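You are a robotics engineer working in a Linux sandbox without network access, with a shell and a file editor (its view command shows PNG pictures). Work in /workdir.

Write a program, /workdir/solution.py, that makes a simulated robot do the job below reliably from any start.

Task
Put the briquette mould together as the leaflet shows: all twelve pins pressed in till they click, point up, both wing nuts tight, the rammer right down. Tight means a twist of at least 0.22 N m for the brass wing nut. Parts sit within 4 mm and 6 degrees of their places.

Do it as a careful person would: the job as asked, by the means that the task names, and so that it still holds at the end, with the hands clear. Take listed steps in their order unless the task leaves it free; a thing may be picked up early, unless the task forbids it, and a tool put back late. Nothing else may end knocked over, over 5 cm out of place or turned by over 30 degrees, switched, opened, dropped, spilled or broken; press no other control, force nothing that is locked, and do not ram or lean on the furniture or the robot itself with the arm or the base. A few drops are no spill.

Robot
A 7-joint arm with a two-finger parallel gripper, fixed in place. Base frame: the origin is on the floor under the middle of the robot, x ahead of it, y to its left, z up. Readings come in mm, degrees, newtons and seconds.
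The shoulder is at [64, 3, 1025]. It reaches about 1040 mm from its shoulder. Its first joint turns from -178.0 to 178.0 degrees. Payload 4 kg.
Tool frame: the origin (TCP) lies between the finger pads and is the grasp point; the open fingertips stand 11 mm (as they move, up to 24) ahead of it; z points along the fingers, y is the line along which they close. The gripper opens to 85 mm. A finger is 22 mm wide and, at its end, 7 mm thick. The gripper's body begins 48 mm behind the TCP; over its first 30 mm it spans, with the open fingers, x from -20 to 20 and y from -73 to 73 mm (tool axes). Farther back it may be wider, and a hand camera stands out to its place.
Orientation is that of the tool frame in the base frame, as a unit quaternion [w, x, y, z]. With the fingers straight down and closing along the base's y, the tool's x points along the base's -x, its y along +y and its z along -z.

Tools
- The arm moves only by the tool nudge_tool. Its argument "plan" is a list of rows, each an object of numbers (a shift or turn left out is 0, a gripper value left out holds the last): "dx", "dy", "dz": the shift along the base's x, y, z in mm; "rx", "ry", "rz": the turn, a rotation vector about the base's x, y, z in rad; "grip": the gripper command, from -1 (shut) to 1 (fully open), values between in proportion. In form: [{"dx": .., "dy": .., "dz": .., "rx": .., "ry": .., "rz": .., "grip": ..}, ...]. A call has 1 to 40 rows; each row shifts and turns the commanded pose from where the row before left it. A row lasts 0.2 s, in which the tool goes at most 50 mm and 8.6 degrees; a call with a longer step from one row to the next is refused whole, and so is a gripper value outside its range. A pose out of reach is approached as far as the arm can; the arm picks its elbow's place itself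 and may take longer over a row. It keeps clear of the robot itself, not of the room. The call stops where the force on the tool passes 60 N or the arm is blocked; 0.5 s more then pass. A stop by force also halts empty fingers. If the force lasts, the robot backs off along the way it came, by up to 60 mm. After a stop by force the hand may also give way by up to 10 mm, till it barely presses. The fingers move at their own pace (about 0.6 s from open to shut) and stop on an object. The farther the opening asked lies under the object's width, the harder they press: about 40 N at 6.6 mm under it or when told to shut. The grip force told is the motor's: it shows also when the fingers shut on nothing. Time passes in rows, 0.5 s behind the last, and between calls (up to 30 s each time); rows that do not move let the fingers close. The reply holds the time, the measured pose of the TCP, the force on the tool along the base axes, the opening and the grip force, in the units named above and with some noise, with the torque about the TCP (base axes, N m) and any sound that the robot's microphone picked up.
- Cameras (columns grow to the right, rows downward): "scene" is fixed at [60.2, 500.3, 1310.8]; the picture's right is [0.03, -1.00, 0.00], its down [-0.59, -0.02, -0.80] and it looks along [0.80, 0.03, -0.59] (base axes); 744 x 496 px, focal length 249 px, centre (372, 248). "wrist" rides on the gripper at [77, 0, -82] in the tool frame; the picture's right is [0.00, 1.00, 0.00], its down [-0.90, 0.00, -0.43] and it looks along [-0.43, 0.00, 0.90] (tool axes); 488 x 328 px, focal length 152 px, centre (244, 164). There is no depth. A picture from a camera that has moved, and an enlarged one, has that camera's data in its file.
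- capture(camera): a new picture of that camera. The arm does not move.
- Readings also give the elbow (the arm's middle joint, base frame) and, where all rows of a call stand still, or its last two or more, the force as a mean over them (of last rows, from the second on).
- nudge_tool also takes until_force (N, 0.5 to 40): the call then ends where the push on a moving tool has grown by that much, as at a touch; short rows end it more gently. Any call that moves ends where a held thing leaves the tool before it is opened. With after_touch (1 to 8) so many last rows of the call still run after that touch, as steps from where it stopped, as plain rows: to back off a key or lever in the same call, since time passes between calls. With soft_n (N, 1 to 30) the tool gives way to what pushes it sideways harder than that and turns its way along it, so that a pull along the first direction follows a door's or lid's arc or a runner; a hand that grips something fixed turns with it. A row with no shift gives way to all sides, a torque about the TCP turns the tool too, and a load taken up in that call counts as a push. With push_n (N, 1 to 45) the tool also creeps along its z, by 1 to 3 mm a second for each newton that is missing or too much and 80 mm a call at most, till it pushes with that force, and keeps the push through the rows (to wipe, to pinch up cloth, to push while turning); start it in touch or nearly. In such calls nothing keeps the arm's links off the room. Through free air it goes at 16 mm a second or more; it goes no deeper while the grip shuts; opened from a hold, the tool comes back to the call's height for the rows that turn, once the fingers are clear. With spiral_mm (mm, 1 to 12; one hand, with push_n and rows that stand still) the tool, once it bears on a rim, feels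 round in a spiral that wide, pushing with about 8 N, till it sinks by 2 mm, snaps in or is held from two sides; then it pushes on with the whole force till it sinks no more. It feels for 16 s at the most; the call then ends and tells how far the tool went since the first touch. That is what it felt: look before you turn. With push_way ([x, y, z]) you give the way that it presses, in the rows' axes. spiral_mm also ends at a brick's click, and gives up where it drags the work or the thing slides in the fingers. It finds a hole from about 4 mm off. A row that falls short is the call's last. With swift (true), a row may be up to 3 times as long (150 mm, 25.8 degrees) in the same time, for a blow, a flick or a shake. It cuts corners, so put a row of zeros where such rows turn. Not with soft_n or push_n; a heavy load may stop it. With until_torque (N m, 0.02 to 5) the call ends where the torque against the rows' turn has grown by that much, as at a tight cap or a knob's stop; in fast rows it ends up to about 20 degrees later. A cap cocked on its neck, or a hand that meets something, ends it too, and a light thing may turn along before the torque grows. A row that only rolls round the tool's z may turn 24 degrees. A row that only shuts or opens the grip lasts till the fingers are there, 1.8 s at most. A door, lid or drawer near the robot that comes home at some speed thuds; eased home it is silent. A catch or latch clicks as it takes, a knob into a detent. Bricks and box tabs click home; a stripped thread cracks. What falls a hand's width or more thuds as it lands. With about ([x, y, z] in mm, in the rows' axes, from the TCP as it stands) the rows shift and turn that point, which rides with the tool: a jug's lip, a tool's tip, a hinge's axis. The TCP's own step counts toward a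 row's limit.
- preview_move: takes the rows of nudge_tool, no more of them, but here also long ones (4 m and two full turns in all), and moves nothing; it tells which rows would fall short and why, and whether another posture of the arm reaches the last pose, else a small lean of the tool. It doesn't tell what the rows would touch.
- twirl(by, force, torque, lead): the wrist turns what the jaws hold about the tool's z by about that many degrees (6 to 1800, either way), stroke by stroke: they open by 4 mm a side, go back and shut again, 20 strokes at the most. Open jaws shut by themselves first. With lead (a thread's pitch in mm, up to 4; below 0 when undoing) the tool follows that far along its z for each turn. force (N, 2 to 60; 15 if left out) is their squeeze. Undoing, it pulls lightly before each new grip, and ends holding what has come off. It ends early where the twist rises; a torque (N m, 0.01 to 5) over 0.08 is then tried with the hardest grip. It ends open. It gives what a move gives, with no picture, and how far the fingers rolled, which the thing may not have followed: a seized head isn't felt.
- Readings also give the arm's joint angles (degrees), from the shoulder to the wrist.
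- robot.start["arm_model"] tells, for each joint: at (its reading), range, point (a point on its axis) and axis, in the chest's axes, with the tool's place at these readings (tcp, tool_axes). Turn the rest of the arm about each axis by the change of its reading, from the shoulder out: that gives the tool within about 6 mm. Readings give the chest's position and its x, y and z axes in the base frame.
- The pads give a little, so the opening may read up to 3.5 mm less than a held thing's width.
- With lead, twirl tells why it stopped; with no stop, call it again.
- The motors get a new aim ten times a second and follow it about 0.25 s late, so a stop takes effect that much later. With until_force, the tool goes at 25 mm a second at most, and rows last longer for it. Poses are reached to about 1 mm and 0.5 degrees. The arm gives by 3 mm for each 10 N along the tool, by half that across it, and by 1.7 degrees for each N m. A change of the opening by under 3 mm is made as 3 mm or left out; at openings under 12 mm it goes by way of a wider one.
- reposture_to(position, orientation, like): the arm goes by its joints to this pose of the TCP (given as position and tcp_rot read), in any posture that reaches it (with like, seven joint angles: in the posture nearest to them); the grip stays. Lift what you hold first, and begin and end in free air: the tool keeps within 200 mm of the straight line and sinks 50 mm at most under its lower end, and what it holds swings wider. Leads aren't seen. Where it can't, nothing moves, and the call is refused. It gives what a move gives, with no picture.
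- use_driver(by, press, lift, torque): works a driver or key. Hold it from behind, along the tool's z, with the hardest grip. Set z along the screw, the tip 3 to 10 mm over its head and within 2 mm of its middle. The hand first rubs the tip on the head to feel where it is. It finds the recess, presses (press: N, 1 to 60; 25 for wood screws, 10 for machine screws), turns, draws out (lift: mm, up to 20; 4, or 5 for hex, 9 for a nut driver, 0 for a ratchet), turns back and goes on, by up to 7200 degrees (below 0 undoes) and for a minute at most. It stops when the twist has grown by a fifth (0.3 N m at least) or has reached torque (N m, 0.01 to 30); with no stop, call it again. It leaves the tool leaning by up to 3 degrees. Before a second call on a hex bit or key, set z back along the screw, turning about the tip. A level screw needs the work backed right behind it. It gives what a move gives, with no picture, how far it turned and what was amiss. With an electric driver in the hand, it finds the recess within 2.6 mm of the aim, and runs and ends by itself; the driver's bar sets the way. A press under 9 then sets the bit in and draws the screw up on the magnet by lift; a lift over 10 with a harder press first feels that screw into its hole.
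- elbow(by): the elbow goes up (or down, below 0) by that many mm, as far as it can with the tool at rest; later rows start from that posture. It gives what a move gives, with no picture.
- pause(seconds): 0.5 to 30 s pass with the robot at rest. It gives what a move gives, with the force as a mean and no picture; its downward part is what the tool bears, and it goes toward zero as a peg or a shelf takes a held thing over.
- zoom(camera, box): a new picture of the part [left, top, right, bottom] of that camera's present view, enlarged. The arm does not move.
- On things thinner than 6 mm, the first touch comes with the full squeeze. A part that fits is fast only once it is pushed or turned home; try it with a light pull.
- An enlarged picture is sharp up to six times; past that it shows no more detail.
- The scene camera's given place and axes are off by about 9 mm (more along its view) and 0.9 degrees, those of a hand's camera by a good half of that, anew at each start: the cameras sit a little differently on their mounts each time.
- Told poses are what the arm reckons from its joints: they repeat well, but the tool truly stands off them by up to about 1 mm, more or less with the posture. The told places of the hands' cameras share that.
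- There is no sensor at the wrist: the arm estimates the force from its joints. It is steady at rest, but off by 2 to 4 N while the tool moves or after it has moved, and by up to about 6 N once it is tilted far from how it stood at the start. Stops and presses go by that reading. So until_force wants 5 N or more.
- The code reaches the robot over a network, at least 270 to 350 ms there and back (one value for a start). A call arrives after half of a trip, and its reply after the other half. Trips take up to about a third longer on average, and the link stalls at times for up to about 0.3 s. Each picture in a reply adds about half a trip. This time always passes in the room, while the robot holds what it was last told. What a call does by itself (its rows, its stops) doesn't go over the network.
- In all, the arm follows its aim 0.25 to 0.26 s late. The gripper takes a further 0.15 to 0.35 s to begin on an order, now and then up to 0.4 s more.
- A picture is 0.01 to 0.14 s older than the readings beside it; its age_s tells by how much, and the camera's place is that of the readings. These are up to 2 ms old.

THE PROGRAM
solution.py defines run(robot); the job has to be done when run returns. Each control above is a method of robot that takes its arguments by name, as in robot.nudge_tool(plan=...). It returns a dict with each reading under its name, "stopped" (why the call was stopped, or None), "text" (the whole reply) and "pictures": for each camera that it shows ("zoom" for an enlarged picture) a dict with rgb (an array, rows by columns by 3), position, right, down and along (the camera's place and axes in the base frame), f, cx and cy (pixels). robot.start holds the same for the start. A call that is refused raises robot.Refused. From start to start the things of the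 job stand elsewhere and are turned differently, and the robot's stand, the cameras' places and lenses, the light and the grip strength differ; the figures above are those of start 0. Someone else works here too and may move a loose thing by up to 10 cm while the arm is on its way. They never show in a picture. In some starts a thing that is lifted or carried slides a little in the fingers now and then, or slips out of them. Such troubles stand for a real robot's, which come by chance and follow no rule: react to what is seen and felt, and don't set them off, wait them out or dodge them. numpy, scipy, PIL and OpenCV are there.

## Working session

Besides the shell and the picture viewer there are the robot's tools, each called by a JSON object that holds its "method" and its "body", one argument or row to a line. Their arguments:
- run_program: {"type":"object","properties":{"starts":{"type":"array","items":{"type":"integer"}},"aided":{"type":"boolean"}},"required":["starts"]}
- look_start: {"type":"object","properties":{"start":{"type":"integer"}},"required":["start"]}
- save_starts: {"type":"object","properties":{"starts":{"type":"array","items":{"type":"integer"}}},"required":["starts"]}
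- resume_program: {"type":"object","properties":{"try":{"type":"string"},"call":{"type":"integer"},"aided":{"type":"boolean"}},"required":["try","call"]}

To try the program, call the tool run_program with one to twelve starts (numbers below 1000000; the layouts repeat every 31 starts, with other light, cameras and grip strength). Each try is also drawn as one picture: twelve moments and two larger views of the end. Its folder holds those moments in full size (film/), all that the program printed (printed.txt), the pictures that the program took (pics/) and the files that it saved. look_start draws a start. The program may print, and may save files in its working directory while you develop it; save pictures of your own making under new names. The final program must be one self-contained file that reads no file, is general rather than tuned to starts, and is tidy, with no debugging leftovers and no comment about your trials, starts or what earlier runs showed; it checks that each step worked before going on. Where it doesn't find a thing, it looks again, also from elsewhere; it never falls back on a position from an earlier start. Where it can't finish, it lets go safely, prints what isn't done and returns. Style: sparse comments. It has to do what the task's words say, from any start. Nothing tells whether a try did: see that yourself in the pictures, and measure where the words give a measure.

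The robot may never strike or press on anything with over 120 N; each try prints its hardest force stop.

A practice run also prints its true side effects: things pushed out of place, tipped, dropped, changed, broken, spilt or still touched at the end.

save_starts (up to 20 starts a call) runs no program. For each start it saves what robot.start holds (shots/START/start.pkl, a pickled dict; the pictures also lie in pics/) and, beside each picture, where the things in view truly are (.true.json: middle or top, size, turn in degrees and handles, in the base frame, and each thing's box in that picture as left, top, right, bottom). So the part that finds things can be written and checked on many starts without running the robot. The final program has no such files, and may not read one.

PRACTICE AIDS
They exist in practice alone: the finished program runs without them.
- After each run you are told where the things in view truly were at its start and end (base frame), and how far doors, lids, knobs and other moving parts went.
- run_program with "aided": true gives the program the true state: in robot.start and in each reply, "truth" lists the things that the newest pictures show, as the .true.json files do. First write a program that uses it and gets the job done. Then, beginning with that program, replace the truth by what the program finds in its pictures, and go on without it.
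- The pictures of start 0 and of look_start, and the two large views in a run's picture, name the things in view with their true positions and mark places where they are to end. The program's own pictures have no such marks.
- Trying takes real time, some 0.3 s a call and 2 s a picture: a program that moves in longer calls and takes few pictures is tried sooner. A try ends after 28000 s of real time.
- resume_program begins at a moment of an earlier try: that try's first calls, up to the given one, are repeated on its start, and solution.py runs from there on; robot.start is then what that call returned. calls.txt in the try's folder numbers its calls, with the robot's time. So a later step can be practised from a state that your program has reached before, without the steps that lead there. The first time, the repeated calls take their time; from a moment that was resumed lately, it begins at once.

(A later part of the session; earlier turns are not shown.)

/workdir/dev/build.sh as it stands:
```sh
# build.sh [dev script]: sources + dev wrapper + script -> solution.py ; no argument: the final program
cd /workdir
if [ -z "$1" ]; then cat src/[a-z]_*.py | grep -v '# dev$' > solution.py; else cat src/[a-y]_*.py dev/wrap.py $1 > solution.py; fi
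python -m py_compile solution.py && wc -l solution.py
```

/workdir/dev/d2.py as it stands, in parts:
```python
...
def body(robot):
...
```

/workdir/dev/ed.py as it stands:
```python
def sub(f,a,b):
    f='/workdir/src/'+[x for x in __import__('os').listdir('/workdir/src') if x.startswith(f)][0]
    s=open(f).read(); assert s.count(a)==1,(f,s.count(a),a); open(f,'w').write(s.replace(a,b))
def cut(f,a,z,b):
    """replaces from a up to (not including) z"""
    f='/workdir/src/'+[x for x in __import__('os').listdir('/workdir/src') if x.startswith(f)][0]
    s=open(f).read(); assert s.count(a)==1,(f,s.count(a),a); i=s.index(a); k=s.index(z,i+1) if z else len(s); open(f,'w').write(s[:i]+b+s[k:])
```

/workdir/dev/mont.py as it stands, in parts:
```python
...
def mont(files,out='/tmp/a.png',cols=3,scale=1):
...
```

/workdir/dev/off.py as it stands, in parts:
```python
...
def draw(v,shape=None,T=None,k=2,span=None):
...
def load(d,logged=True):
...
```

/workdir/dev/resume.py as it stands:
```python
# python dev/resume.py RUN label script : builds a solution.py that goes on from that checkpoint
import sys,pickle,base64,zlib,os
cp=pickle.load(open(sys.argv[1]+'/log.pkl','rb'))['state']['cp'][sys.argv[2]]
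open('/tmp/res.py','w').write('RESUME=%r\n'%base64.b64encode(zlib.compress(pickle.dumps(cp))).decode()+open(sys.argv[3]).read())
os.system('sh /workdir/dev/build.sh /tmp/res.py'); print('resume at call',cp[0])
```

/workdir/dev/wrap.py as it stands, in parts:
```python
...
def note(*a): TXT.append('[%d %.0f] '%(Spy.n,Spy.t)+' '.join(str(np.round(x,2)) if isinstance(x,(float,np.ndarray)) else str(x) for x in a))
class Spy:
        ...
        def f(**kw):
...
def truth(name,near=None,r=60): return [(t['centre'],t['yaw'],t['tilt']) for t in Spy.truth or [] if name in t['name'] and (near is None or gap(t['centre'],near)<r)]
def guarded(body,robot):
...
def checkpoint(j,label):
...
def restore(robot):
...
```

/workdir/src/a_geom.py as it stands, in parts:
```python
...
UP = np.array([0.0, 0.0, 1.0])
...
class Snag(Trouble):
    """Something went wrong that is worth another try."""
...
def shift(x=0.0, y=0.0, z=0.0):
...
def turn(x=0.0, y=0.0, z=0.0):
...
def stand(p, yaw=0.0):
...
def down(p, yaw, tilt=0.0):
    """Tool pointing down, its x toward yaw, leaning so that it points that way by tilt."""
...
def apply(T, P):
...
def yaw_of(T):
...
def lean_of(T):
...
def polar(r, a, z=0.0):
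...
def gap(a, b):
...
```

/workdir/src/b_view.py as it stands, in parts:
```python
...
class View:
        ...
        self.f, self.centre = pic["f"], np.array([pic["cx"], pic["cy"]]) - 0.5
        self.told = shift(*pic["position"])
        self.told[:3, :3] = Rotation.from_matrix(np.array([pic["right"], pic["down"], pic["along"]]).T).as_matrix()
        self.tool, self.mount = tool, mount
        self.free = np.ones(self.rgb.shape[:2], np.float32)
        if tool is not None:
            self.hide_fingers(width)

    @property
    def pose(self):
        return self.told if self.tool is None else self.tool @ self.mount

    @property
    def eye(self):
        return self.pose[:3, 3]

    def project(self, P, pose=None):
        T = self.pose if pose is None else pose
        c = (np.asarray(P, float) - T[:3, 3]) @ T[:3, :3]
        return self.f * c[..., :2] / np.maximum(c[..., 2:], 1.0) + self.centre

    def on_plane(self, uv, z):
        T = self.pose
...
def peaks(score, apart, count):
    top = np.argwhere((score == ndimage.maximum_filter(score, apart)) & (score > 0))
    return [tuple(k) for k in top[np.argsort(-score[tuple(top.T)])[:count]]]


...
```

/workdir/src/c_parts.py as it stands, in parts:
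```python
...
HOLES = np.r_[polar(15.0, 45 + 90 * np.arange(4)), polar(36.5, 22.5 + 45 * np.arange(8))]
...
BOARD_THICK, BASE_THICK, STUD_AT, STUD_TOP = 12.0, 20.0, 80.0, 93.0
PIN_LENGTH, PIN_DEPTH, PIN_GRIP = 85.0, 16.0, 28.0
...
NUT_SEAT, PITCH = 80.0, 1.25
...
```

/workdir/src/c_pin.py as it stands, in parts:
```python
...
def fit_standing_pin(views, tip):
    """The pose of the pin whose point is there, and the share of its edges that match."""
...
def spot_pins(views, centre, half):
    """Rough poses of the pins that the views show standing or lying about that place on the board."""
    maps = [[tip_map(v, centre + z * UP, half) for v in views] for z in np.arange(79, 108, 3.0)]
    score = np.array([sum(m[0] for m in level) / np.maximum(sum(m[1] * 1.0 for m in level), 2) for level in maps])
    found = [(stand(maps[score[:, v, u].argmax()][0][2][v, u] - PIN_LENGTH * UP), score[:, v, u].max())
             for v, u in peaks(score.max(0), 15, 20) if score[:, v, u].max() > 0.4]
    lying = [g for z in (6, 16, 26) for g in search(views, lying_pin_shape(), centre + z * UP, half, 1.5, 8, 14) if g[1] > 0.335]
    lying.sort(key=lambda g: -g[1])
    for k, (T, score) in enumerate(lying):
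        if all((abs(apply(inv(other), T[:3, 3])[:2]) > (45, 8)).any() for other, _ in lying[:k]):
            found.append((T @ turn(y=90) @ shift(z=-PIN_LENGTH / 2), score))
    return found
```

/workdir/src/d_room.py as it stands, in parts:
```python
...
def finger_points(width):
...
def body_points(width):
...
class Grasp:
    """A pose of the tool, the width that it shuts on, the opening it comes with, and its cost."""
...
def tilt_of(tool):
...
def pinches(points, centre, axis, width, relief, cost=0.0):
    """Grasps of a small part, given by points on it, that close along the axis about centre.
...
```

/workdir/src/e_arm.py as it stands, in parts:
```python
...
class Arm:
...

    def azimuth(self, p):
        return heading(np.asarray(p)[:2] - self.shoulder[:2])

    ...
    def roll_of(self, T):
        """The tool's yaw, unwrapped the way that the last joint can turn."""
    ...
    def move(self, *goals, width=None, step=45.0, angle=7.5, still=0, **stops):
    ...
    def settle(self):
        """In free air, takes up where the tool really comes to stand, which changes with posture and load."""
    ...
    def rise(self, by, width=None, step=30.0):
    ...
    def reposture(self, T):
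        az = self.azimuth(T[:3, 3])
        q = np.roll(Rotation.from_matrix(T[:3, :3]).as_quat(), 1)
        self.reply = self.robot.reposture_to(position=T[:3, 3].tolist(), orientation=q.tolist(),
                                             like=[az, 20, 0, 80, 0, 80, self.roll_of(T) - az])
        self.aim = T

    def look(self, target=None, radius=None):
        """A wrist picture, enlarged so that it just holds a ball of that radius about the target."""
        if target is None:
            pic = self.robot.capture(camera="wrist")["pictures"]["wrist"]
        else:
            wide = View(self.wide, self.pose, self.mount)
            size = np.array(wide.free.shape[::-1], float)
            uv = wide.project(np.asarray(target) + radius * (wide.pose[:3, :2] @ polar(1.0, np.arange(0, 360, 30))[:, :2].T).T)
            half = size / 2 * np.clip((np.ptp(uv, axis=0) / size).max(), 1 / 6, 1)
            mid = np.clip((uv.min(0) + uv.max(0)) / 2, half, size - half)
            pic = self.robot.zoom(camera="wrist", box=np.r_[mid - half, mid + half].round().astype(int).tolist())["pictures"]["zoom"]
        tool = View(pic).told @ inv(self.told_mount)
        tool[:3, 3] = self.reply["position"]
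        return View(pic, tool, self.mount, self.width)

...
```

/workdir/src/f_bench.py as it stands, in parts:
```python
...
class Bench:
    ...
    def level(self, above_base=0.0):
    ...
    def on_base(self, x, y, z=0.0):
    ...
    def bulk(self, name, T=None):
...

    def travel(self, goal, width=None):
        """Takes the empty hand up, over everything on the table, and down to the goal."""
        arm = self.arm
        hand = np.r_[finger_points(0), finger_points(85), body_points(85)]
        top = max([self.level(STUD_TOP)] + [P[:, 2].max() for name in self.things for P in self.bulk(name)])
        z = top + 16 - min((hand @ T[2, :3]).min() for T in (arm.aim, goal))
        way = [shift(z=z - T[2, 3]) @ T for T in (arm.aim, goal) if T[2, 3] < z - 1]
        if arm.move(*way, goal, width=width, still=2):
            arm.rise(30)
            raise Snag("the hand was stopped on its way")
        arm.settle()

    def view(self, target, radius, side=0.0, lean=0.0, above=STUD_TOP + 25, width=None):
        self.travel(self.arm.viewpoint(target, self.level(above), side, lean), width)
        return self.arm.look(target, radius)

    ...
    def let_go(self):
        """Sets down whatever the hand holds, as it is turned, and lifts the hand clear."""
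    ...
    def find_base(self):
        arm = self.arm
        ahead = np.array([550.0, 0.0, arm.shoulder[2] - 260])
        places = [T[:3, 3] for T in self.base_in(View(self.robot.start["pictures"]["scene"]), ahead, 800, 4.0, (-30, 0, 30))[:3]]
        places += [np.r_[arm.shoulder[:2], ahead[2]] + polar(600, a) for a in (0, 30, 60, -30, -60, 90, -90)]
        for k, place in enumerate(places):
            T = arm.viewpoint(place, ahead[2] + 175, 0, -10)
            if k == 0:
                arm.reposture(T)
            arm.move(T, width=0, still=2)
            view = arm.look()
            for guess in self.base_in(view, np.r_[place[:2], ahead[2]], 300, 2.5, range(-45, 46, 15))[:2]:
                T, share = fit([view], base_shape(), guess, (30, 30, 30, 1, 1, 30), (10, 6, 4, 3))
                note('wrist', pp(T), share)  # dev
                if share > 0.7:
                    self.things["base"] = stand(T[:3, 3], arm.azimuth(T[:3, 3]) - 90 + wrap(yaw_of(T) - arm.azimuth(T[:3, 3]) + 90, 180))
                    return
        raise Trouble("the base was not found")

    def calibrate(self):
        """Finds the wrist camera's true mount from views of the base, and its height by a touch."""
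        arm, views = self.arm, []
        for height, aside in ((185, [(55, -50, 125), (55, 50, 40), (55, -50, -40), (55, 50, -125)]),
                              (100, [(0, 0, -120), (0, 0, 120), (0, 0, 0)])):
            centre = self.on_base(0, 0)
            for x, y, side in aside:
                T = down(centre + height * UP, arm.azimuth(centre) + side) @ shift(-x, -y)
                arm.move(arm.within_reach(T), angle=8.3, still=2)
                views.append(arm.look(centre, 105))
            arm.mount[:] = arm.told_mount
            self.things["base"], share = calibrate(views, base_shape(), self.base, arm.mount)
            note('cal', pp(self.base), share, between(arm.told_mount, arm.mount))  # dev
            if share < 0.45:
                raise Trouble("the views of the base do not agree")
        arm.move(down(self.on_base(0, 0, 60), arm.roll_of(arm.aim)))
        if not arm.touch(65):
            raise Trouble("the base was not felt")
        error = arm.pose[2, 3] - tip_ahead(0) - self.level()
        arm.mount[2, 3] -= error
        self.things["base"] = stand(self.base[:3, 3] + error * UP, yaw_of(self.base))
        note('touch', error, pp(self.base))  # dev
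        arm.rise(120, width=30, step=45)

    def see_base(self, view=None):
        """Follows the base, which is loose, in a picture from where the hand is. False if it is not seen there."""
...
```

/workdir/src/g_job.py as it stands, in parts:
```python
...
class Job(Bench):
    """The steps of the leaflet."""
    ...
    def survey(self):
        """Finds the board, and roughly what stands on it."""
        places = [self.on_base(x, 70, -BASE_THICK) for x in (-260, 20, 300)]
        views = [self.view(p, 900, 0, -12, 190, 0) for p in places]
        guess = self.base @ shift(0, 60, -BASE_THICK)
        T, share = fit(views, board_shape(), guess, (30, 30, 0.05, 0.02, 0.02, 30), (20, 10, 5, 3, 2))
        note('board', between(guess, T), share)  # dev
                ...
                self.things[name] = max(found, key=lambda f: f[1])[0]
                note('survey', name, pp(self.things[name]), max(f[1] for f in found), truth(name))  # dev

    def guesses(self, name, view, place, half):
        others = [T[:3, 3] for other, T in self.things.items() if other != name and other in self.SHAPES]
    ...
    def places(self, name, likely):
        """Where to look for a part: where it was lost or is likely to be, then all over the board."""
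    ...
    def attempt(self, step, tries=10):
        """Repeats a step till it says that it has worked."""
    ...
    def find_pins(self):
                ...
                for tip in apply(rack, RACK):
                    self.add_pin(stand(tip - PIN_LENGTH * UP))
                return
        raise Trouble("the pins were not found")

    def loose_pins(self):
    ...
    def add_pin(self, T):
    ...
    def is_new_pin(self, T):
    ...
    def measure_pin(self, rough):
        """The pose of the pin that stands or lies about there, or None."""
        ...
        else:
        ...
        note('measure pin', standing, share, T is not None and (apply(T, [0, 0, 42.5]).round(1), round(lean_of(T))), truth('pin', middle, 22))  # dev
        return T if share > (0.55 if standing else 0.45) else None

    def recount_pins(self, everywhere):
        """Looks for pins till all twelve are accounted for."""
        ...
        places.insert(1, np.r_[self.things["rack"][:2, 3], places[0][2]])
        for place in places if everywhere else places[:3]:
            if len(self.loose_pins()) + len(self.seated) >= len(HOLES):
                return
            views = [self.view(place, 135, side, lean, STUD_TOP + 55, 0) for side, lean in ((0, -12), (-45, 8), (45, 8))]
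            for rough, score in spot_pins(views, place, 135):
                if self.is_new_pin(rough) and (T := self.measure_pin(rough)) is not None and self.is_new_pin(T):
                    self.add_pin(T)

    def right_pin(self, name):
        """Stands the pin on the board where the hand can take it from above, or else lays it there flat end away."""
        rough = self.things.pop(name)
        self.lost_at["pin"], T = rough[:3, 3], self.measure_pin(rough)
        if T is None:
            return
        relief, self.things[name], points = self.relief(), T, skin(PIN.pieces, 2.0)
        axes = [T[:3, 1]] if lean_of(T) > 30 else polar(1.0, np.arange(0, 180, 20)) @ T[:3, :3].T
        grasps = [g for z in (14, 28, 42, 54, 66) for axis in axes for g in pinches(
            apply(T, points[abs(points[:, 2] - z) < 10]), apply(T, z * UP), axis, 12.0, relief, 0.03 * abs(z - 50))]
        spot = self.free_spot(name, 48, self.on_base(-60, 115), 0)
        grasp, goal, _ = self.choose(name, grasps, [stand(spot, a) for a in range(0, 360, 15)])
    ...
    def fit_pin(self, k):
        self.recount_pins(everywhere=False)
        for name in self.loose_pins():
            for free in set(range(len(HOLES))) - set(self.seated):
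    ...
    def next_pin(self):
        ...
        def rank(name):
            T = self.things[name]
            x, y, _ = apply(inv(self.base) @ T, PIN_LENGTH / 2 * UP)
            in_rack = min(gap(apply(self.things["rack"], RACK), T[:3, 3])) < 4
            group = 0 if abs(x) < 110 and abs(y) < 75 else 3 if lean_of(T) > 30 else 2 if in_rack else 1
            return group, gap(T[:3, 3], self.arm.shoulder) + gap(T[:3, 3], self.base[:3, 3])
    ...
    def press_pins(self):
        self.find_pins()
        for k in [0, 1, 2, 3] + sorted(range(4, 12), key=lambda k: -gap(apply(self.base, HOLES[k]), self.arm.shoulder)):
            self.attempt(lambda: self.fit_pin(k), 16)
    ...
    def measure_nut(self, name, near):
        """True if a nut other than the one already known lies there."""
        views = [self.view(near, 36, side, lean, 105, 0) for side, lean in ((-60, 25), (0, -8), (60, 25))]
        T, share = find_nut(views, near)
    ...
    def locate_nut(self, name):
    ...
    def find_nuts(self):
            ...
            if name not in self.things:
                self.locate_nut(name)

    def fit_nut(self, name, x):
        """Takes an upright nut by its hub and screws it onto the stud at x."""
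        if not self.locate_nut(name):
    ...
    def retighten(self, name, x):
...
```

```bash
cd /workdir && cp -r src /tmp/src_bak2 && cat > /tmp/e1.py <<'E'
exec(open('/workdir/dev/ed.py').read())
sub('e_','''    def azimuth(self, p):''','''    @property
    def wound_up(self):
        """True in a posture that leaves the wrist little room to turn."""
        joints = self.reply["joint angles"]
        return abs(joints[2]) > 60 or abs(joints[4]) > 90

    def azimuth(self, p):''')
cut('e_','''        self.reply = self.robot.reposture_to(''','''    def look(''','''        try:
            self.reply = self.robot.reposture_to(position=T[:3, 3].tolist(), orientation=q.tolist(),
                                                 like=[az, 20, 0, 80, 0, 80, self.roll_of(T) - az])
        except self.robot.Refused:
            return False
        self.aim = self.pose
        return True

''')
cut('f_','''    def travel(self''','''    def view(self''','''    def go_over(self, goal, width):
        """Takes the empty hand up, over everything on the table, and down to the goal. True if it was stopped."""
        arm = self.arm
        hand = np.r_[finger_points(0), finger_points(85), body_points(85)]
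        top = max([self.level(STUD_TOP)] + [P[:, 2].max() for name in self.things for P in self.bulk(name)])
        z = top + 16 - min((hand @ T[2, :3]).min() for T in (arm.aim, goal))
        way = [shift(z=z - T[2, 3]) @ T for T in (arm.aim, goal) if T[2, 3] < z - 1]
        return arm.move(*way, goal, width=width, still=2)

    def unwind(self):
        """High over the table, brings the arm back to a posture with the elbow on top."""
        arm = self.arm
        arm.rise(max(self.level(280) - arm.aim[2, 3], 1), step=45)
        az = arm.azimuth(arm.aim[:3, 3])
        for reach, height in ((480, 280), (560, 330), (400, 330)) if arm.pose[2, 3] > self.level(200) else ():
            if arm.reposture(down(np.r_[arm.shoulder[:2], self.level(height)] + polar(reach, az), az)):
                return note('unwound', reach, arm.reply['joint angles'])  # dev
                return

    def travel(self, goal, width=None):
        arm = self.arm
        if arm.wound_up:
            self.unwind()
        stopped = self.go_over(goal, width)
        if arm.wound_up and (stopped or tilt_of(goal) < 35):
            self.unwind()
            stopped = self.go_over(goal, width)
        if stopped:
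            arm.rise(30)
            raise Snag("the hand was stopped on its way")
        arm.settle()

''')
sub('c_pin','''    found = [(stand(maps[score[:, v, u].argmax()][0][2][v, u] - PIN_LENGTH * UP), score[:, v, u].max())
             for v, u in peaks(score.max(0), 15, 20) if score[:, v, u].max() > 0.4]
''','''    tips = [maps[score[:, v, u].argmax()][0][2][v, u] for v, u in peaks(score.max(0), 15, 20) if score[:, v, u].max() > 0.4]
    found = [stand(tip - PIN_LENGTH * UP) for tip in tips]
''')
sub('c_pin','''    for k, (T, score) in enumerate(lying):''','''    for k, (T, _) in enumerate(lying):''')
sub('c_pin','''found.append((T @ turn(y=90) @ shift(z=-PIN_LENGTH / 2), score))''','''found.append(T @ turn(y=90) @ shift(z=-PIN_LENGTH / 2))''')
cut('g_','''        for place in places if everywhere else places[:3]:''','''    def right_pin''','''        for place in places if everywhere else places[:3]:
            if not self.pins_missing():
                return
            views = [self.view(place, 135, side, lean, STUD_TOP + 55, 0) for side, lean in ((0, -12), (-45, 8), (45, 8))]
            for rough in filter(self.is_new_pin, spot_pins(views, place, 135)):
                if lean_of(rough) < 30 and fit_standing_pin(views, apply(rough, PIN_LENGTH * UP))[1] < 0.62:
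                    continue
                if self.pins_missing() and (T := self.measure_pin(rough)) is not None and self.is_new_pin(T):
                    self.add_pin(T)

    def pins_missing(self):
        return len(self.loose_pins()) + len(self.seated) < len(HOLES)

''')
sub('g_','(0.55 if standing else 0.45)','(0.58 if standing else 0.4)')
sub('g_','''        axes = [T[:3, 1]] if lean_of(T) > 30 else polar(1.0, np.arange(0, 180, 20)) @ T[:3, :3].T
        grasps = [g for z in (14, 28, 42, 54, 66) for axis in axes for g in pinches(
            apply(T, points[abs(points[:, 2] - z) < 10]), apply(T, z * UP), axis, 12.0, relief, 0.03 * abs(z - 50))]
''','''        rolls = (0, -8, 8, -15, 15) if lean_of(T) > 30 else range(0, 180, 20)
        grasps = [g for z in (14, 28, 42, 54, 66) for roll in rolls for g in pinches(
            apply(T, points[abs(points[:, 2] - z) < 10]), apply(T, z * UP), (T @ turn(z=roll))[:3, 1], 12.0, relief, 0.03 * abs(z - 50))]
''')
E
python /tmp/e1.py
cat > src/z_run.py <<'E'


# ---------------------------------------------------------------- the leaflet

def run(robot):
    job = Job(robot)
    steps = [("find the base", job.find_base),
             ("calibrate the hand camera", job.calibrate),
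             ("look over the board", job.survey),
             ("press in the pins", job.press_pins),
             ("put the lifter over the pins", job.fit_lifter),
             ("find the wing nuts", job.find_nuts),
             ("put the barrel on", job.fit_barrel),
             ("screw down the first wing nut", lambda: job.fit_nut("nut 0", STUD_AT)),
             ("screw down the second wing nut", lambda: job.fit_nut("nut 1", -STUD_AT)),
             ("tighten the first wing nut again", lambda: job.retighten("nut 0", STUD_AT)),
             ("push the rammer right down", job.fit_rammer)]
    for k, (what, step) in enumerate(steps):
        try:
            job.attempt(step)
            checkpoint(job, str(k))  # dev
        except (Trouble, robot.Refused) as why:
            job.let_go()
            print(f"Could not {what}: {why}.")
            print("Not done: " + "; ".join(name for name, _ in steps[k:]) + ".")
            return
    job.arm.rise(80, width=85)
    print("The mould is assembled.")
E
cat runs/021_start9/notes.txt | grep -v "push\|base\|in " | tail -15 | cut -c1-220
```

```text
[108 234] SABOTAGE 12 18
[159 353] SABOTAGE 35 52
[228 502] SABOTAGE 10 21
[265 576] Traceback (most recent call last):
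    try: body(Spy(robot))
         ~~~~^^^^^^^^^^^^
    j.press_pins(); checkpoint(j,'pins')
    ~~~~~~~~~~~~^^
    self.attempt(lambda: self.fit_pin(k), 16)
    ~~~~~~~~~~~~^^^^^^^^^^^^^^^^^^^^^^^^^^^^^
    if step():
       ~~~~^^
    self.attempt(lambda: self.fit_pin(k), 16)
                         ~~~~~~~~~~~~^^^
```

```bash
cd /workdir && cat > /tmp/e2.py <<'E'
exec(open('/workdir/dev/ed.py').read())
sub('f_','''yaw_of(T) - arm.azimuth(T[:3, 3]) + 90, 180))
                    return
''','''yaw_of(T) - arm.azimuth(T[:3, 3]) + 90, 180))
                    return True
''')
sub('f_','''        arm.rise(120, width=30, step=45)
''','''        arm.rise(120, width=30, step=45)
        return True
''')
sub('f_','top = max([self.level(STUD_TOP)] +','top = max([self.level(STUD_TOP + 20 * ("barrel" in self.fitted))] +')
sub('g_','''max(f[1] for f in found), truth(name))  # dev
''','''max(f[1] for f in found), truth(name))  # dev
        return True
''')
sub('g_','''                    self.add_pin(stand(tip - PIN_LENGTH * UP))
                return
''','''                    self.add_pin(stand(tip - PIN_LENGTH * UP))
                return True
''')
sub('g_','''        self.find_pins()
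        for k in''','''        for k in''')
sub('g_','''            self.attempt(lambda: self.fit_pin(k), 16)
''','''            self.attempt(lambda: self.fit_pin(k), 16)
        return True
''')
sub('g_','''        self.recount_pins(everywhere=False)
''','''        self.recount_pins(everywhere=False)
''')
sub('g_','''        views = [self.view(near, 36, side, lean, 105, 0) for''','''        above = max(105, near[2] - self.level() + 45)
        views = [self.view(near, 36, side, lean, above, 0) for''')
sub('g_','''                self.locate_nut(name)

''','''                self.locate_nut(name)
        return True

''')
sub('g_','''        T = self.things[name]
        grasps = [Grasp(stand(T[:3, 3], yaw_of(T)) @ down([0, 0, 3], a)''','''        T = self.things[name]
        if gap(T[:3, 3], self.on_base(x, 0)) < 5 and T[2, 3] > self.level(NUT_SEAT - 3):
            return self.retighten(name, x)
        grasps = [Grasp(stand(T[:3, 3], yaw_of(T)) @ down([0, 0, 3], a)''')
sub('z_','''             ("press in the pins"''','''             ("find the pins", job.find_pins),
             ("press in the pins"''')
E
python /tmp/e2.py
cat > dev/full.sh <<'E'
# full.sh [extra dev file]: the whole job under the spy
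cd /workdir
( [ -n "$1" ] && cat $1; sed 's/^def run(/def body(/' src/z_run.py; echo 'def run(robot): guarded(body,robot)' ) > /tmp/full.py
[ -n "$1" ] && sed -i 's/^    job = Job(robot)/    job = Job(robot); extra(job)/' /tmp/full.py
sh dev/build.sh /tmp/full.py
E
cat > dev/again.sh <<'E'
# again.sh RUN k [extra dev file]: goes on after the step with that number
cd /workdir
( [ -n "$3" ] && cat $3; sed -e 's/^def run(/def body(/' -e "s/^    job = Job(robot)/    job = restore(robot)${3:+; extra(job)}/" -e "s/in enumerate(steps):/in list(enumerate(steps))[$2+1:]:/" src/z_run.py; echo 'def run(robot): guarded(body,robot)' ) > /tmp/again.py
python dev/resume.py $1 $2 /tmp/again.py
E
sh dev/full.sh
```

```text
1904 solution.py
```

{"method": "run_program", "body": {
  "starts": [0,4],
  "aided": true
}}

```text
start 0: the program ran to its end; ended at 1259 s after 564 calls; force stops 0; side effects: none; picture: runs/022_start0/film.png
truly, at the start (base frame, mm): briquette lifter middle [725.0, 237.0, 767.0], turned -45.0 degrees; mould barrel middle [924.0, 195.0, 784.0], turned -51.0 degrees; coal rammer middle [517.0, 704.0, 805.0], turned -73.0 degrees; core pin middle [322.0, 562.0, 789.0], turned -45.0 degrees; core pin middle [353.0, 531.0, 789.0], turned -45.0 degrees; core pin middle [384.0, 500.0, 789.0], turned -45.0 degrees; core pin middle [415.0, 469.0, 789.0], turned -45.0 degrees; core pin middle [357.0, 598.0, 789.0], turned -45.0 degrees; core pin middle [388.0, 567.0, 789.0], turned -45.0 degrees; core pin middle [419.0, 535.0, 789.0], turned -45.0 degrees; core pin middle [450.0, 504.0, 789.0], turned -45.0 degrees; core pin middle [392.0, 633.0, 789.0], turned -45.0 degrees; core pin middle [423.0, 602.0, 789.0], turned -45.0 degrees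; core pin middle [454.0, 571.0, 789.0], turned -45.0 degrees; core pin middle [486.0, 540.0, 789.0], turned -45.0 degrees; brass wing nut middle [751.0, 35.0, 746.0], turned 120.0 degrees
truly, at the end (base frame, mm): briquette lifter middle [572.0, 389.0, 787.0], turned -45.0 degrees; mould barrel middle [574.0, 389.0, 810.0], turned -45.0 degrees; coal rammer middle [572.0, 389.0, 830.0], turned -136.0 degrees; core pin middle [586.0, 355.0, 793.0], turned -47.0 degrees; core pin middle [587.0, 423.0, 795.0], turned -45.0 degrees; core pin middle [588.0, 389.0, 793.0], turned -44.0 degrees; core pin middle [606.0, 375.0, 793.0], turned -43.0 degrees; core pin middle [572.0, 374.0, 795.0], turned -45.0 degrees; core pin middle [573.0, 404.0, 793.0], turned -46.0 degrees; core pin middle [539.0, 403.0, 793.0], turned -127.0 degrees; core pin middle [559.0, 423.0, 793.0], turned -76.0 degrees; core pin middle [606.0, 403.0, 793.0], turned -48.0 degrees; brass wing nut middle [516.0, 446.0, 861.0], turned -33.0 degrees; brass wing nut middle [629.0, 332.0, 857.0], turned 120.0 degrees; briquette mould foot middle [573.0, 389.0, 803.0], turned -45.0 degrees; briquette mould board middle [615.0, 432.0, 749.0], turned -45.0 degrees
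The mould is assembled.

start 4: the program ran to its end; ended at 1231 s after 546 calls; force stops 0; side effects: none; picture: runs/022_start4/film.png
truly, at the start (base frame, mm): briquette lifter middle [548.0, 272.0, 767.0], turned -45.0 degrees; mould barrel middle [807.0, 235.0, 784.0], turned -60.0 degrees; coal rammer middle [333.0, 678.0, 805.0], turned -63.0 degrees; core pin middle [145.0, 598.0, 789.0], turned -45.0 degrees; core pin middle [176.0, 566.0, 789.0], turned -45.0 degrees; core pin middle [207.0, 535.0, 789.0], turned -45.0 degrees; core pin middle [238.0, 504.0, 789.0], turned -45.0 degrees; core pin middle [180.0, 633.0, 789.0], turned -45.0 degrees; core pin middle [211.0, 602.0, 789.0], turned -45.0 degrees; core pin middle [242.0, 571.0, 789.0], turned -45.0 degrees; core pin middle [273.0, 540.0, 789.0], turned -45.0 degrees; core pin middle [215.0, 668.0, 789.0], turned -45.0 degrees; core pin middle [247.0, 637.0, 789.0], turned -45.0 degrees; core pin middle [278.0, 606.0, 789.0], turned -45.0 degrees; core pin middle [309.0, 575.0, 789.0], turned -45.0 degrees; brass wing nut middle [566.0, 68.0, 743.0], turned 102.0 degrees
truly, at the end (base frame, mm): briquette lifter middle [396.0, 425.0, 787.0], turned 135.0 degrees; mould barrel middle [396.0, 424.0, 811.0], turned -45.0 degrees; coal rammer middle [333.0, 678.0, 805.0], turned -63.0 degrees; core pin middle [362.0, 438.0, 794.0], turned -41.0 degrees; core pin middle [430.0, 438.0, 793.0], turned -48.0 degrees; core pin middle [381.0, 424.0, 795.0], turned -45.0 degrees; core pin middle [411.0, 424.0, 794.0], turned -45.0 degrees; core pin middle [362.0, 410.0, 794.0], turned -49.0 degrees; core pin middle [429.0, 410.0, 793.0], turned -42.0 degrees; core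 pin middle [410.0, 458.0, 794.0], turned -42.0 degrees; core pin middle [396.0, 439.0, 793.0], turned -46.0 degrees; core pin middle [382.0, 391.0, 794.0], turned -41.0 degrees; core pin middle [410.0, 390.0, 793.0], turned -49.0 degrees; core pin middle [382.0, 458.0, 794.0], turned -49.0 degrees; core pin middle [396.0, 409.0, 794.0], turned -46.0 degrees; brass wing nut middle [452.0, 367.0, 857.0], turned -64.0 degrees
Could not screw down the second wing nut: a wing nut was not found.
Not done: screw down the second wing nut; tighten the first wing nut again; push the rammer right down.
```

View /workdir/runs/022_start0/film.png

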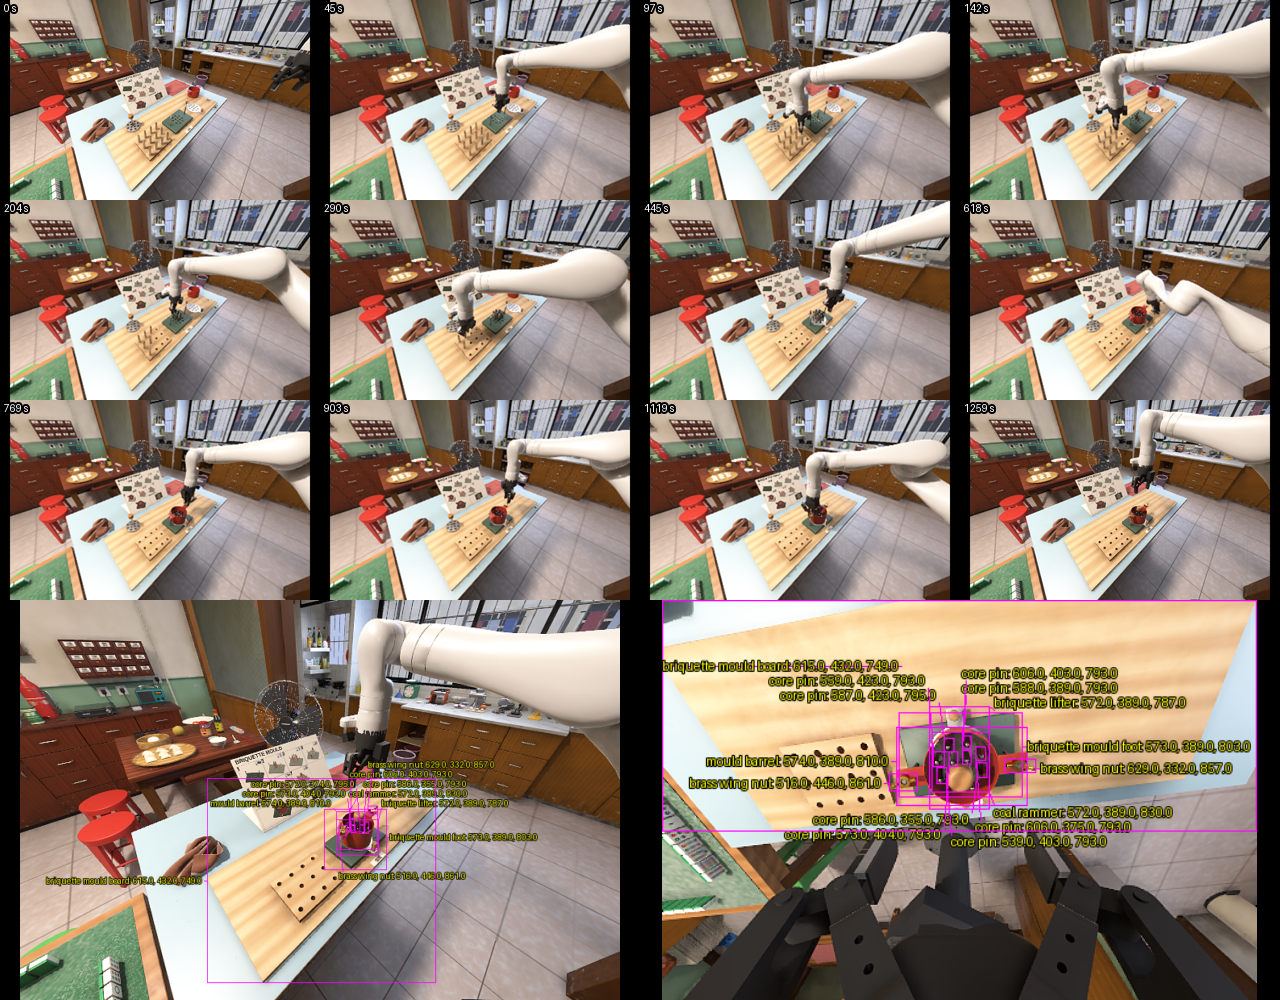

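```bash
cd /workdir; grep -v "\] push\|\] base\|\] in \|\] pin \|on stud" runs/022_start0/notes.txt | cut -c1-230 | tail -62
```

```text
[244 519] set barrel 3.79 5.5 [([686.0, 219.0, 787.0], -45.0, 2)]
[254 537] locate barrel 0.9 [687.7 219.  745.9] y135.1 l0.0 0.74 [([687.0, 219.0, 784.0], -45.0, 0)]
[254 537] grasp [ 0.  53.  81.5] 180.0 0.0
[256 543] check barrel [-0.2  0.3 -0.  -0.  -0.  -0. ] 0.5
[258 548] take barrel [ 1.1 -0.4  0.4  0.   0.   0.2] tilt 0.0 width 3.5 4.1 [-3.3, -1.2, 1.9] [([688.0, 219.0, 784.0], -45.0, 0)]
[260 549] held barrel [ 0.8  0.6 -0.6  0.7 -0.1 -0. ] 0.74 [687.4 219.6 766.9] y135.1 l0.6 [([687.0, 219.0, 805.0], -46.0, 1)]
[262 554] held barrel [-0.4 -1.4  0.5 -0.8  0.1 -0.2] 0.67 [572.8 388.7 856. ] y134.8 l0.7 [([573.0, 389.0, 894.0], -46.0, 1)]
[265 560] slip on barrel 30 -0.92 [-1.3, -2.4, -3.2] [([573.0, 389.0, 838.0], -45.0, 1)]
[266 560] held barrel [ 0.1  0.5 -0.5 -0.1  0.  -0.2] 0.65 [573.4 389.5 799.4] y135.1 l0.2 [([573.0, 389.0, 838.0], -45.0, 1)]
[268 564] slip on barrel 0 -0.58 [-2.7, -1.4, -1.0] [([573.0, 390.0, 809.0], -45.0, 0)]
[274 575] seat barrel [ 1.3  0.5  1.7  0.  -0.  -0.2] 0.66 [([573.0, 390.0, 809.0], -45.0, 0)]
[274 575] == checkpoint 7
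[280 590] nut nut 0 [844.3  70.3 753.7] 0.89 ('[408.2 -40.  -12.2] y121.9 l90.1', array([ 0.3,  0.9, -0. ])) []
[280 590] upright None inf
[280 590] flat (10, np.float64(-7.9), 28, 28) -6.39
[282 600] check nut 0 [ 0.3 -0.2 -0.   0.   0.  -0.1] 0.8
[284 604] take nut 0 [ 0.   0.  -0.3 -0.1 -0.1  0.2] tilt 28.05 width 9.53 10.4 [-1.0, -1.5, 1.2] []
[286 606] held nut 0 [0. 0. 0. 0. 0. 0.] 0.0 [833.2  72.5 775.2] y76.8 l90.2 []
[289 617] set nut 0 0.07 10.4 []
[297 634] nut nut 0 [658.9 235.1 754. ] 0.86 ('[172.  -36.3 -12.3] y-15.9 l90.1', array([ 0.3,  1. , -0. ])) []
[297 634] upright (10, np.float64(-7.9), 61, 37) -5.12
[299 641] check nut 0 [ 0.9  0.5  0.  -0.   0.   0. ] 0.77
[301 646] take nut 0 [ 0.5 -0.1 -0.  -0.1 -0.1 -0. ] tilt 61.08 width 9.53 9.9 [0.1, -2.3, 2.3] []
[303 648] held nut 0 [0. 0. 0. 0. 0. 0.] 0.0 [670.1 242.5 776.5] y-60.8 l90.1 []
[306 660] set nut 0 0.01 9.9 []
[310 679] unwound 480 [19.1, 23.7, 3.1, 76.1, -1.0, 80.1, 0.9]
[316 692] nut nut 0 [659.3 234.4 756.8] 0.88 ('[171.7 -48.8 -19.8] y119.8 l0.2', array([-0., -0.,  1.])) []
[318 696] check nut 0 [ 0.3  0.1 -0.  -0.   0.  -0. ] 0.9
[320 701] take nut 0 [ 0.3  0.1 -0.6  0.   0.3  0. ] tilt 0.0 width 16.6 16.8 [-0.9, -0.8, 3.7] []
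[327 716] stud -5.21 True 0.0 [-1.5, -0.8, -2.3] 16.8
[398 897] tighten [2.9 3.9 4.4 4.7 5.4 5.7 5.5 5.5 6.6 6.7] 16.8 
[402 903] == checkpoint 8
[409 922] unwound 480 [-11.0, 23.9, -0.1, 75.9, -0.1, 80.2, 0.1]
[411 926] nut nut 1 [751.1  35.2 745. ] 0.75 ('[ 376.5 -124.6  -32.3] y165.3 l0.4', array([-0., -0.,  1.])) [([751.0, 35.0, 746.0], 120.0, 0)]
[411 926] upright (41, np.float64(-8.1), 0, 0) -7.96
[413 932] check nut 1 [ 0.2 -0.1 -0.   0.   0.   0. ] 0.98
[415 937] take nut 1 [ 0.2 -0.3 -0.2 -0.3  0.  -0.1] tilt 0.43 width 41.2 42.0 [-1.6, -1.2, 3.9] [([751.0, 35.0, 746.0], 120.0, 1)]
[417 938] held nut 1 [ 0.3 -0.2  0.3 -0.7  0.1 -0.5] 1.0 [751.4  35.  755.5] y119.9 l1.1 []
[420 946] set nut 1 0.76 42.0 [([659.0, 235.0, 758.0], 105.0, 0)]
[428 964] nut nut 1 [659.  234.8 757.4] 0.89 ('[170.1 -49.  -20.1] y150.0 l0.5', array([-0.,  0.,  1.])) [([658.0, 235.0, 758.0], 105.0, 0)]
[430 972] check nut 1 [-0.2 -0.3 -0.   0.  -0.   0.1] 0.81
[432 976] take nut 1 [ 0.1  0.  -0.1 -0.   0.  -0.2] tilt 0.0 width 16.6 16.8 [0.1, -2.4, -0.2] [([658.0, 235.0, 758.0], 105.0, 0)]
[440 998] stud -5.46 True 0.0 [-0.5, -1.0, 1.5] 16.8
[479 1090] tighten [1.5 3.8 1.6] 15.9 
[490 1110] tighten [1.1 1.9 8.3 2.  1.7 1.6] 15.9 
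[501 1128] tighten [6.2 1.6 7.3 2.3 1.1 1. ] 15.9 
[509 1145] tighten [2.3 5.2 9.9] 16.8 
[513 1150] == checkpoint 9
[515 1155] unwound 480 [44.0, 23.9, -0.2, 76.0, -0.1, 80.1, 0.2]
[526 1177] tighten [3.6 6.6 9.4] 17.1 
[530 1183] == checkpoint 10
[539 1204] unwound 480 [51.5, 23.8, -1.0, 76.1, 0.4, 80.0, -0.2]
[541 1208] locate rammer 0.48 [517.1 704.1 747.4] y62.4 l0.0 0.53 [([517.0, 704.0, 805.0], -73.0, 0)]
[547 1222] locate rammer 0.59 [517.1 704.1 747.8] y17.3 l0.0 0.62 [([517.0, 704.0, 805.0], -73.0, 0)]
[547 1222] grasp [ -3.3  -5.8 113.6] 60.0 29.99
[549 1226] check rammer [-0.1 -0.  -0.   0.   0.   0.1] 0.69
[551 1230] take rammer [-0.5 -0.4 -0.7  0.   0.1 -0.2] tilt 29.99 width 34 33.6 [1.7, -2.5, 1.0] [([517.0, 704.0, 805.0], -73.0, 0)]
[553 1232] held rammer [ 0.   0.1 -1.2 -0.4  0.3 -0.2] 0.78 [516.7 704.2 767.5] y17.2 l0.4 [([517.0, 704.0, 826.0], -73.0, 0)]
[555 1238] held rammer [ 0.2 -0.6  0.  -0.3  0.   0.8] 0.87 [572.9 389.2 885.9] y-44.2 l0.4 [([572.0, 389.0, 944.0], -135.0, 0)]
[558 1246] slip on rammer 0 0.99 [0.1, -2.3, -1.8] [([572.0, 389.0, 830.0], -136.0, 0)]
[563 1257] knob 0.4 [([572.0, 389.0, 830.0], -136.0, 0)]
[563 1257] == checkpoint 11
```

```bash
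cd /workdir && grep -v "\] push\|\] base\|\] in \|\] pin \|on stud" runs/022_start4/notes.txt | cut -c1-230 | sed -n '/checkpoint 5/,$p' | head -60
```

```text
[197 412] == checkpoint 5
[205 431] nut nut 0 [643.1 159.5 752.5] 0.35 ('[365.2  -8.2  -6.2] y-140.6 l166.1', array([ 0. , -0.2, -1. ])) []
[211 446] nut nut 0 [659.8 143.5 752.5] 0.31 ('[367.  -11.    0.5] y117.1 l98.3', array([-0.9,  0.3, -0.1])) []
[217 462] nut nut 0 [568.3  69.  752.5] 0.87 ('[ 366.9 -141.7  -23. ] y147.2 l89.6', array([0., 1., 0.])) [([566.0, 68.0, 743.0], 102.0, 90)]
[225 481] nut nut 1 [642.8 159.8 752.5] 0.36 ('[367.3   0.1 -12.7] y-2.6 l87.5', array([-0.8,  0.5,  0. ])) []
[239 508] nut nut 1 [565.1  86.8 752.5] 0.82 ('[ 367.  -141.6  -23.3] y147.0 l90.5', array([ 0.,  1., -0.])) [([566.0, 68.0, 743.0], 102.0, 90)]
[250 536] unwound 480 [85.6, 24.0, -1.8, 75.8, 0.7, 80.4, -0.7]
[254 543] nut nut 1 [ 84.2 443.9 752.5] 0.0 False []
[273 584] unwound 480 [93.1, 23.9, 2.7, 75.9, -0.9, 80.4, 1.1]
[275 588] nut nut 1 [-114.7  703.5  752.5] 0.0 False []
[279 596] == checkpoint 6
[287 612] locate barrel 0.81 [808.1 235.1 746.3] y120.3 l0.0 0.76 [([807.0, 235.0, 784.0], -60.0, 0)]
[287 612] grasp [44.7 28.5 78.2] -60.0 10.0 to [200.5 -40.4 -20.4] y150.0 l0.0
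[289 615] check barrel [ 0.2  0.1  0.  -0.  -0.   0.1] 0.64
[291 620] take barrel [-0.2  0.   0.3 -0.1  0.  -0.2] tilt 10.0 width 3.5 3.5 [1.7, 1.2, -0.3] [([807.0, 235.0, 785.0], -60.0, 0)]
[293 622] held barrel [-0.7 -0.2  1.3 -0.6  0.2  0.2] 0.75 [808.  234.1 769.5] y120.7 l1.0 [([808.0, 235.0, 807.0], -60.0, 1)]
[296 631] set barrel 1.46 3.9 [([510.0, 255.0, 785.0], -75.0, 0)]
[306 648] locate barrel 0.9 [508.6 255.1 746.4] y105.3 l1.7 0.75 [([510.0, 255.0, 784.0], -75.0, 0)]
[306 648] grasp [-0.  53.  81.5] -0.0 1.71
[308 652] check barrel [ 0.1  0.1  0.  -0.   0.   0.3] 0.35
[316 666] locate barrel 0.9 [509.5 255.8 746.2] y105.3 l1.1 0.72 [([510.0, 255.0, 784.0], -75.0, 0)]
[316 666] grasp [-0.  53.  81.5] -0.0 1.09
[318 669] check barrel [ 0.2 -0.1  0.  -0.  -0.   0.7] 0.45
[320 674] take barrel [ 0.5 -0.2  0.6 -0.1  0.1  0. ] tilt 1.09 width 3.5 3.9 [-0.8, -1.9, -2.1] [([511.0, 255.0, 784.0], -75.0, 0)]
[322 676] held barrel [ 0.5 -0.5 -1.9 -1.  -0.1 -0.9] 0.72 [510.7 255.  766.4] y105.0 l1.4 [([510.0, 255.0, 805.0], -75.0, 2)]
[324 681] held barrel [-0.7 -1.6  1.7 -0.8  0.1 -0.4] 0.61 [394.7 423.2 857.7] y135.1 l0.9 [([395.0, 424.0, 894.0], -45.0, 1)]
[327 686] slip on barrel 30 -0.14 [1.1, -0.7, -5.7] [([396.0, 426.0, 838.0], -45.0, 1)]
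[328 686] held barrel [ 0.7  0.6 -1.   0.3 -0.1  0.1] 0.7 [396.1 426.3 799.8] y135.3 l0.4 [([396.0, 425.0, 838.0], -45.0, 1)]
[330 691] slip on barrel 0 0.23 [0.7, -0.5, -3.4] [([396.0, 425.0, 809.0], -45.0, 0)]
[336 705] seat barrel [ 0.7  0.1  1.4 -0.   0.   0.2] 0.57 [([396.0, 425.0, 809.0], -45.0, 0)]
[336 705] == checkpoint 7
[342 721] nut nut 0 [566.3  67.8 743.5] 0.88 ('[ 366.5 -142.6  -23.4] y146.9 l90.4', array([ 0.,  1., -0.])) [([566.0, 68.0, 743.0], 102.0, 90)]
[342 721] upright None inf
[342 721] flat (10, np.float64(-4.1), 24, 35) -2.37
[344 730] check nut 0 [ 0. -0. -0. -0.  0. -0.] 0.8
[346 735] take nut 0 [-0.4 -0.5  0.5 -0.1 -0.2  0. ] tilt 24.03 width 9.53 10.1 [1.0, 0.6, 1.4] [([566.0, 68.0, 744.0], 103.0, 90)]
[348 737] held nut 0 [0. 0. 0. 0. 0. 0.] 0.0 [556.   64.8 764.1] y102.3 l90.4 []
[351 746] set nut 0 -0.36 10.1 [([485.0, 270.0, 755.0], 16.0, 90)]
[355 762] unwound 480 [33.4, 23.8, -0.9, 76.0, 0.5, 80.1, -0.4]
[361 775] nut nut 0 [484.  269.9 754. ] 0.86 ('[162.2 -42.5 -11.9] y60.3 l90.4', array([ 0.3,  1. , -0. ])) [([484.0, 269.0, 755.0], 15.0, 90)]
[361 775] upright (10, np.float64(-7.9), 61, 37) -4.93
[363 782] check nut 0 [-0.3  0.3  0.  -0.  -0.  -0.1] 0.86
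[365 787] take nut 0 [ 0.4 -0.1 -0.1  0.1 -0.2  0.1] tilt 60.97 width 9.53 10.1 [1.4, 2.2, -1.8] [([484.0, 269.0, 755.0], 15.0, 90)]
[367 789] held nut 0 [0. 0. 0. 0. 0. 0.] 0.0 [479.9 280.7 776.7] y15.5 l90.4 []
[371 804] set nut 0 0.32 10.1 [([484.0, 270.0, 758.0], -59.0, 1)]
[379 822] nut nut 0 [483.3 270.6 757.5] 0.81 ('[171.4 -47.3 -20.2] y-13.9 l0.2', array([ 0., -0.,  1.])) [([484.0, 270.0, 758.0], -59.0, 0)]
[381 830] check nut 0 [-0.  -0.1  0.   0.   0.  -0.1] 0.89
[383 835] take nut 0 [-0.9  0.2 -0.3  0.2  0.1 -0.2] tilt 0.0 width 16.6 16.8 [-0.4, -0.7, -0.5] [([483.0, 270.0, 758.0], -59.0, 0)]
[390 855] stud -5.42 True 0.0 [2.8, 1.1, -1.6] 16.8
[465 1056] tighten [3.4 3.1 4.  4.4 5.1 5.1 5.4 5.8 6.7] 17.2 
[469 1061] == checkpoint 8
[471 1068] unwound 480 [42.6, 23.9, -0.4, 75.9, -0.1, 80.2, 0.3]
[479 1084] nut nut 1 [642.6 159.7 752.5] 0.35 ('[367.1  -0.2 -13.8] y-4.1 l86.4', array([-0.8,  0.6,  0.1])) []
[489 1105] nut nut 1 [658.7 145.8 752.5] 0.34 ('[366.7 -11.1   0.2] y111.4 l96.1', array([-1. ,  0.3, -0.1])) []
[497 1123] nut nut 1 [431.  424.8 752.5] 0.0 False []
[510 1154] unwound 480 [85.6, 24.2, -1.7, 75.5, 0.6, 80.7, -0.6]
[514 1161] nut nut 1 [ 84.5 444.2 752.5] 0.0 False []
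[522 1180] nut nut 1 [463.1 299.3 752.5] 0.0 False []
[539 1218] unwound 480 [93.3, 23.8, 3.4, 76.1, -1.4, 80.2, 1.2]
[541 1222] nut nut 1 [-113.8  702.8  752.5] 0.0 False []
```

```bash
cd /workdir && grep "on stud\|tighten" runs/022_start0/notes.txt | cut -c1-120 | awk '{printf "%s | ", $0; if(NR%2==0) print ""}' ; cat > /tmp/j3.py <<'E'
exec(open('/workdir/dev/off.py').read())
V,m,D=load('runs/022_start0')
for v in V:
    if v.n>385 and v.n<535 and 'see_nut' in v.tag:
        print(v.n,[(t['name'][:9],t['centre'],t['yaw'],t['tilt']) for t in v.truth if 'nut' in t['name'] or 'barrel' in t['name'] or 'foot' in t['name']]) if v.n in [x.n for x in V if 'see_nut' in x.tag and x.n>385][::3] else 0
mont([draw(v) for v in V if 470<v.n<531 and 'see_nut' in v.tag][-6:],3)
E
python /tmp/j3.py; cat dev/mont.py
```

```text
[330 719] on stud 86.24 0.96 [-0.1 -0.4 -0.9] 0.07 | [335 731] on stud 85.98 0.96 [ 0.2 -0.2  0.3] -0.09 | 
[340 744] on stud 85.13 0.95 [ 0.2 -0.3 -0.1] 0.08 | [345 759] on stud 84.25 0.95 [ 0.1 -0.3  0.4] 0.04 | 
[350 771] on stud 83.83 0.93 [-0.1 -0.5 -0. ] -0.01 | [355 785] on stud 83.19 0.92 [-0.2 -0.5 -0.1] 0.05 | 
[360 799] on stud 82.69 0.9 [-0.2 -0.5  0.1] 0.07 | [365 811] on stud 82.61 0.93 [-0.  -0.4  0.1] -0.1 | 
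[370 823] on stud 81.59 0.94 [-0.1 -0.5  0. ] -0.04 | [375 837] on stud 80.71 0.93 [-0.1 -0.5 -0.2] -0.15 | 
[380 852] on stud 80.31 0.97 [-0.1 -0.5  0. ] -0.07 | [385 866] on stud 79.71 0.96 [ 0.1 -0.2  0. ] 0.01 | 
[398 897] tighten [2.9 3.9 4.4 4.7 5.4 5.7 5.5 5.5 6.6 6.7] 16.8  | [401 901] on stud 79.04 0.93 [-0.3 -0.4 29.6] -0.13 | 
[443 1001] on stud 87.23 0.95 [-0.1 -0.2 -0.8] -0.03 | [448 1013] on stud 86.95 0.89 [ 0.1 -0.1  0.8] -0.07 | 
[453 1025] on stud 86.39 0.92 [0.2 0.  0.8] -0.07 | [458 1037] on stud 85.47 0.96 [ 0.1 -0.1 -0.9] -0.11 | 
[463 1051] on stud 84.47 0.94 [ 0.1 -0.1  0.6] 0.0 | [468 1064] on stud 84.53 0.96 [ 0.  -0.2 -0.1] -0.12 | 
[473 1076] on stud 83.91 0.97 [ 0.  -0.2  0.9] 0.0 | [479 1090] tighten [1.5 3.8 1.6] 15.9  | 
[481 1092] on stud 82.2 0.93 [-0.2  0.3 27.7] -0.07 | [490 1110] tighten [1.1 1.9 8.3 2.  1.7 1.6] 15.9  | 
[492 1111] on stud 82.58 0.91 [-0.1  0.5 27.7] 0.02 | [501 1128] tighten [6.2 1.6 7.3 2.3 1.1 1. ] 15.9  | 
[503 1130] on stud 83.27 0.95 [ 0.1  0.1 26.9] -0.04 | [509 1145] tighten [2.3 5.2 9.9] 16.8  | 
[512 1148] on stud 81.53 0.94 [-0.2  0.4 31.3] -0.03 | [520 1163] on stud 79.48 0.95 [-0.1 -0.3  2.4] -0.04 | 
[526 1177] tighten [3.6 6.6 9.4] 17.1  | [529 1181] on stud 79.12 0.97 [ 0.2  0.1 30.4] -0.13 | 
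401 [('mould bar', [574.0, 389.0, 811.0], -45.0, 1), ('brass win', [751.0, 35.0, 746.0], 120.0, 0)]
453 [('mould bar', [574.0, 389.0, 811.0], -45.0, 1), ('brass win', [516.0, 446.0, 864.0], 138.0, 0)]
468 [('mould bar', [574.0, 389.0, 811.0], -45.0, 1), ('brass win', [516.0, 446.0, 862.0], -39.0, 0)]
492 [('mould bar', [574.0, 389.0, 811.0], -45.0, 1), ('brass win', [516.0, 446.0, 861.0], 40.0, 0)]
520 [('mould bar', [574.0, 389.0, 810.0], -45.0, 1), ('brass win', [516.0, 446.0, 861.0], -34.0, 0)]
import sys
from PIL import Image
def mont(files,out='/tmp/a.png',cols=3,scale=1):
    ims=[Image.open(f).convert('RGB') if isinstance(f,str) else Image.fromarray(f) for f in files]
    w=int(max(i.size[0] for i in ims)*scale); h=int(max(i.size[1] for i in ims)*scale)
    W=Image.new('RGB',(w*cols,h*((len(ims)+cols-1)//cols)))
    for k,i in enumerate(ims): W.paste(i.resize((int(i.size[0]*scale),int(i.size[1]*scale)),Image.LANCZOS),(k%cols*w,k//cols*h))
    W.save(out)
if __name__=="__main__":
    mont(sys.argv[3:],cols=int(sys.argv[1]),scale=float(sys.argv[2]))Traceback (most recent call last):
    format = EXTENSION[ext]
             ~~~~~~~~~^^^^^
KeyError: ''

The above exception was the direct cause of the following exception:

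Traceback (most recent call last):
  File "/tmp/j3.py", line 6, in <module>
    mont([draw(v) for v in V if 470<v.n<531 and 'see_nut' in v.tag][-6:],3)
    ~~~~^^^^^^^^^^^^^^^^^^^^^^^^^^^^^^^^^^^^^^^^^^^^^^^^^^^^^^^^^^^^^^^^^^^
  File "/workdir/dev/mont.py", line 8, in mont
    W.save(out)
    ~~~~~~^^^^^
ValueError: unknown file extension: 
```

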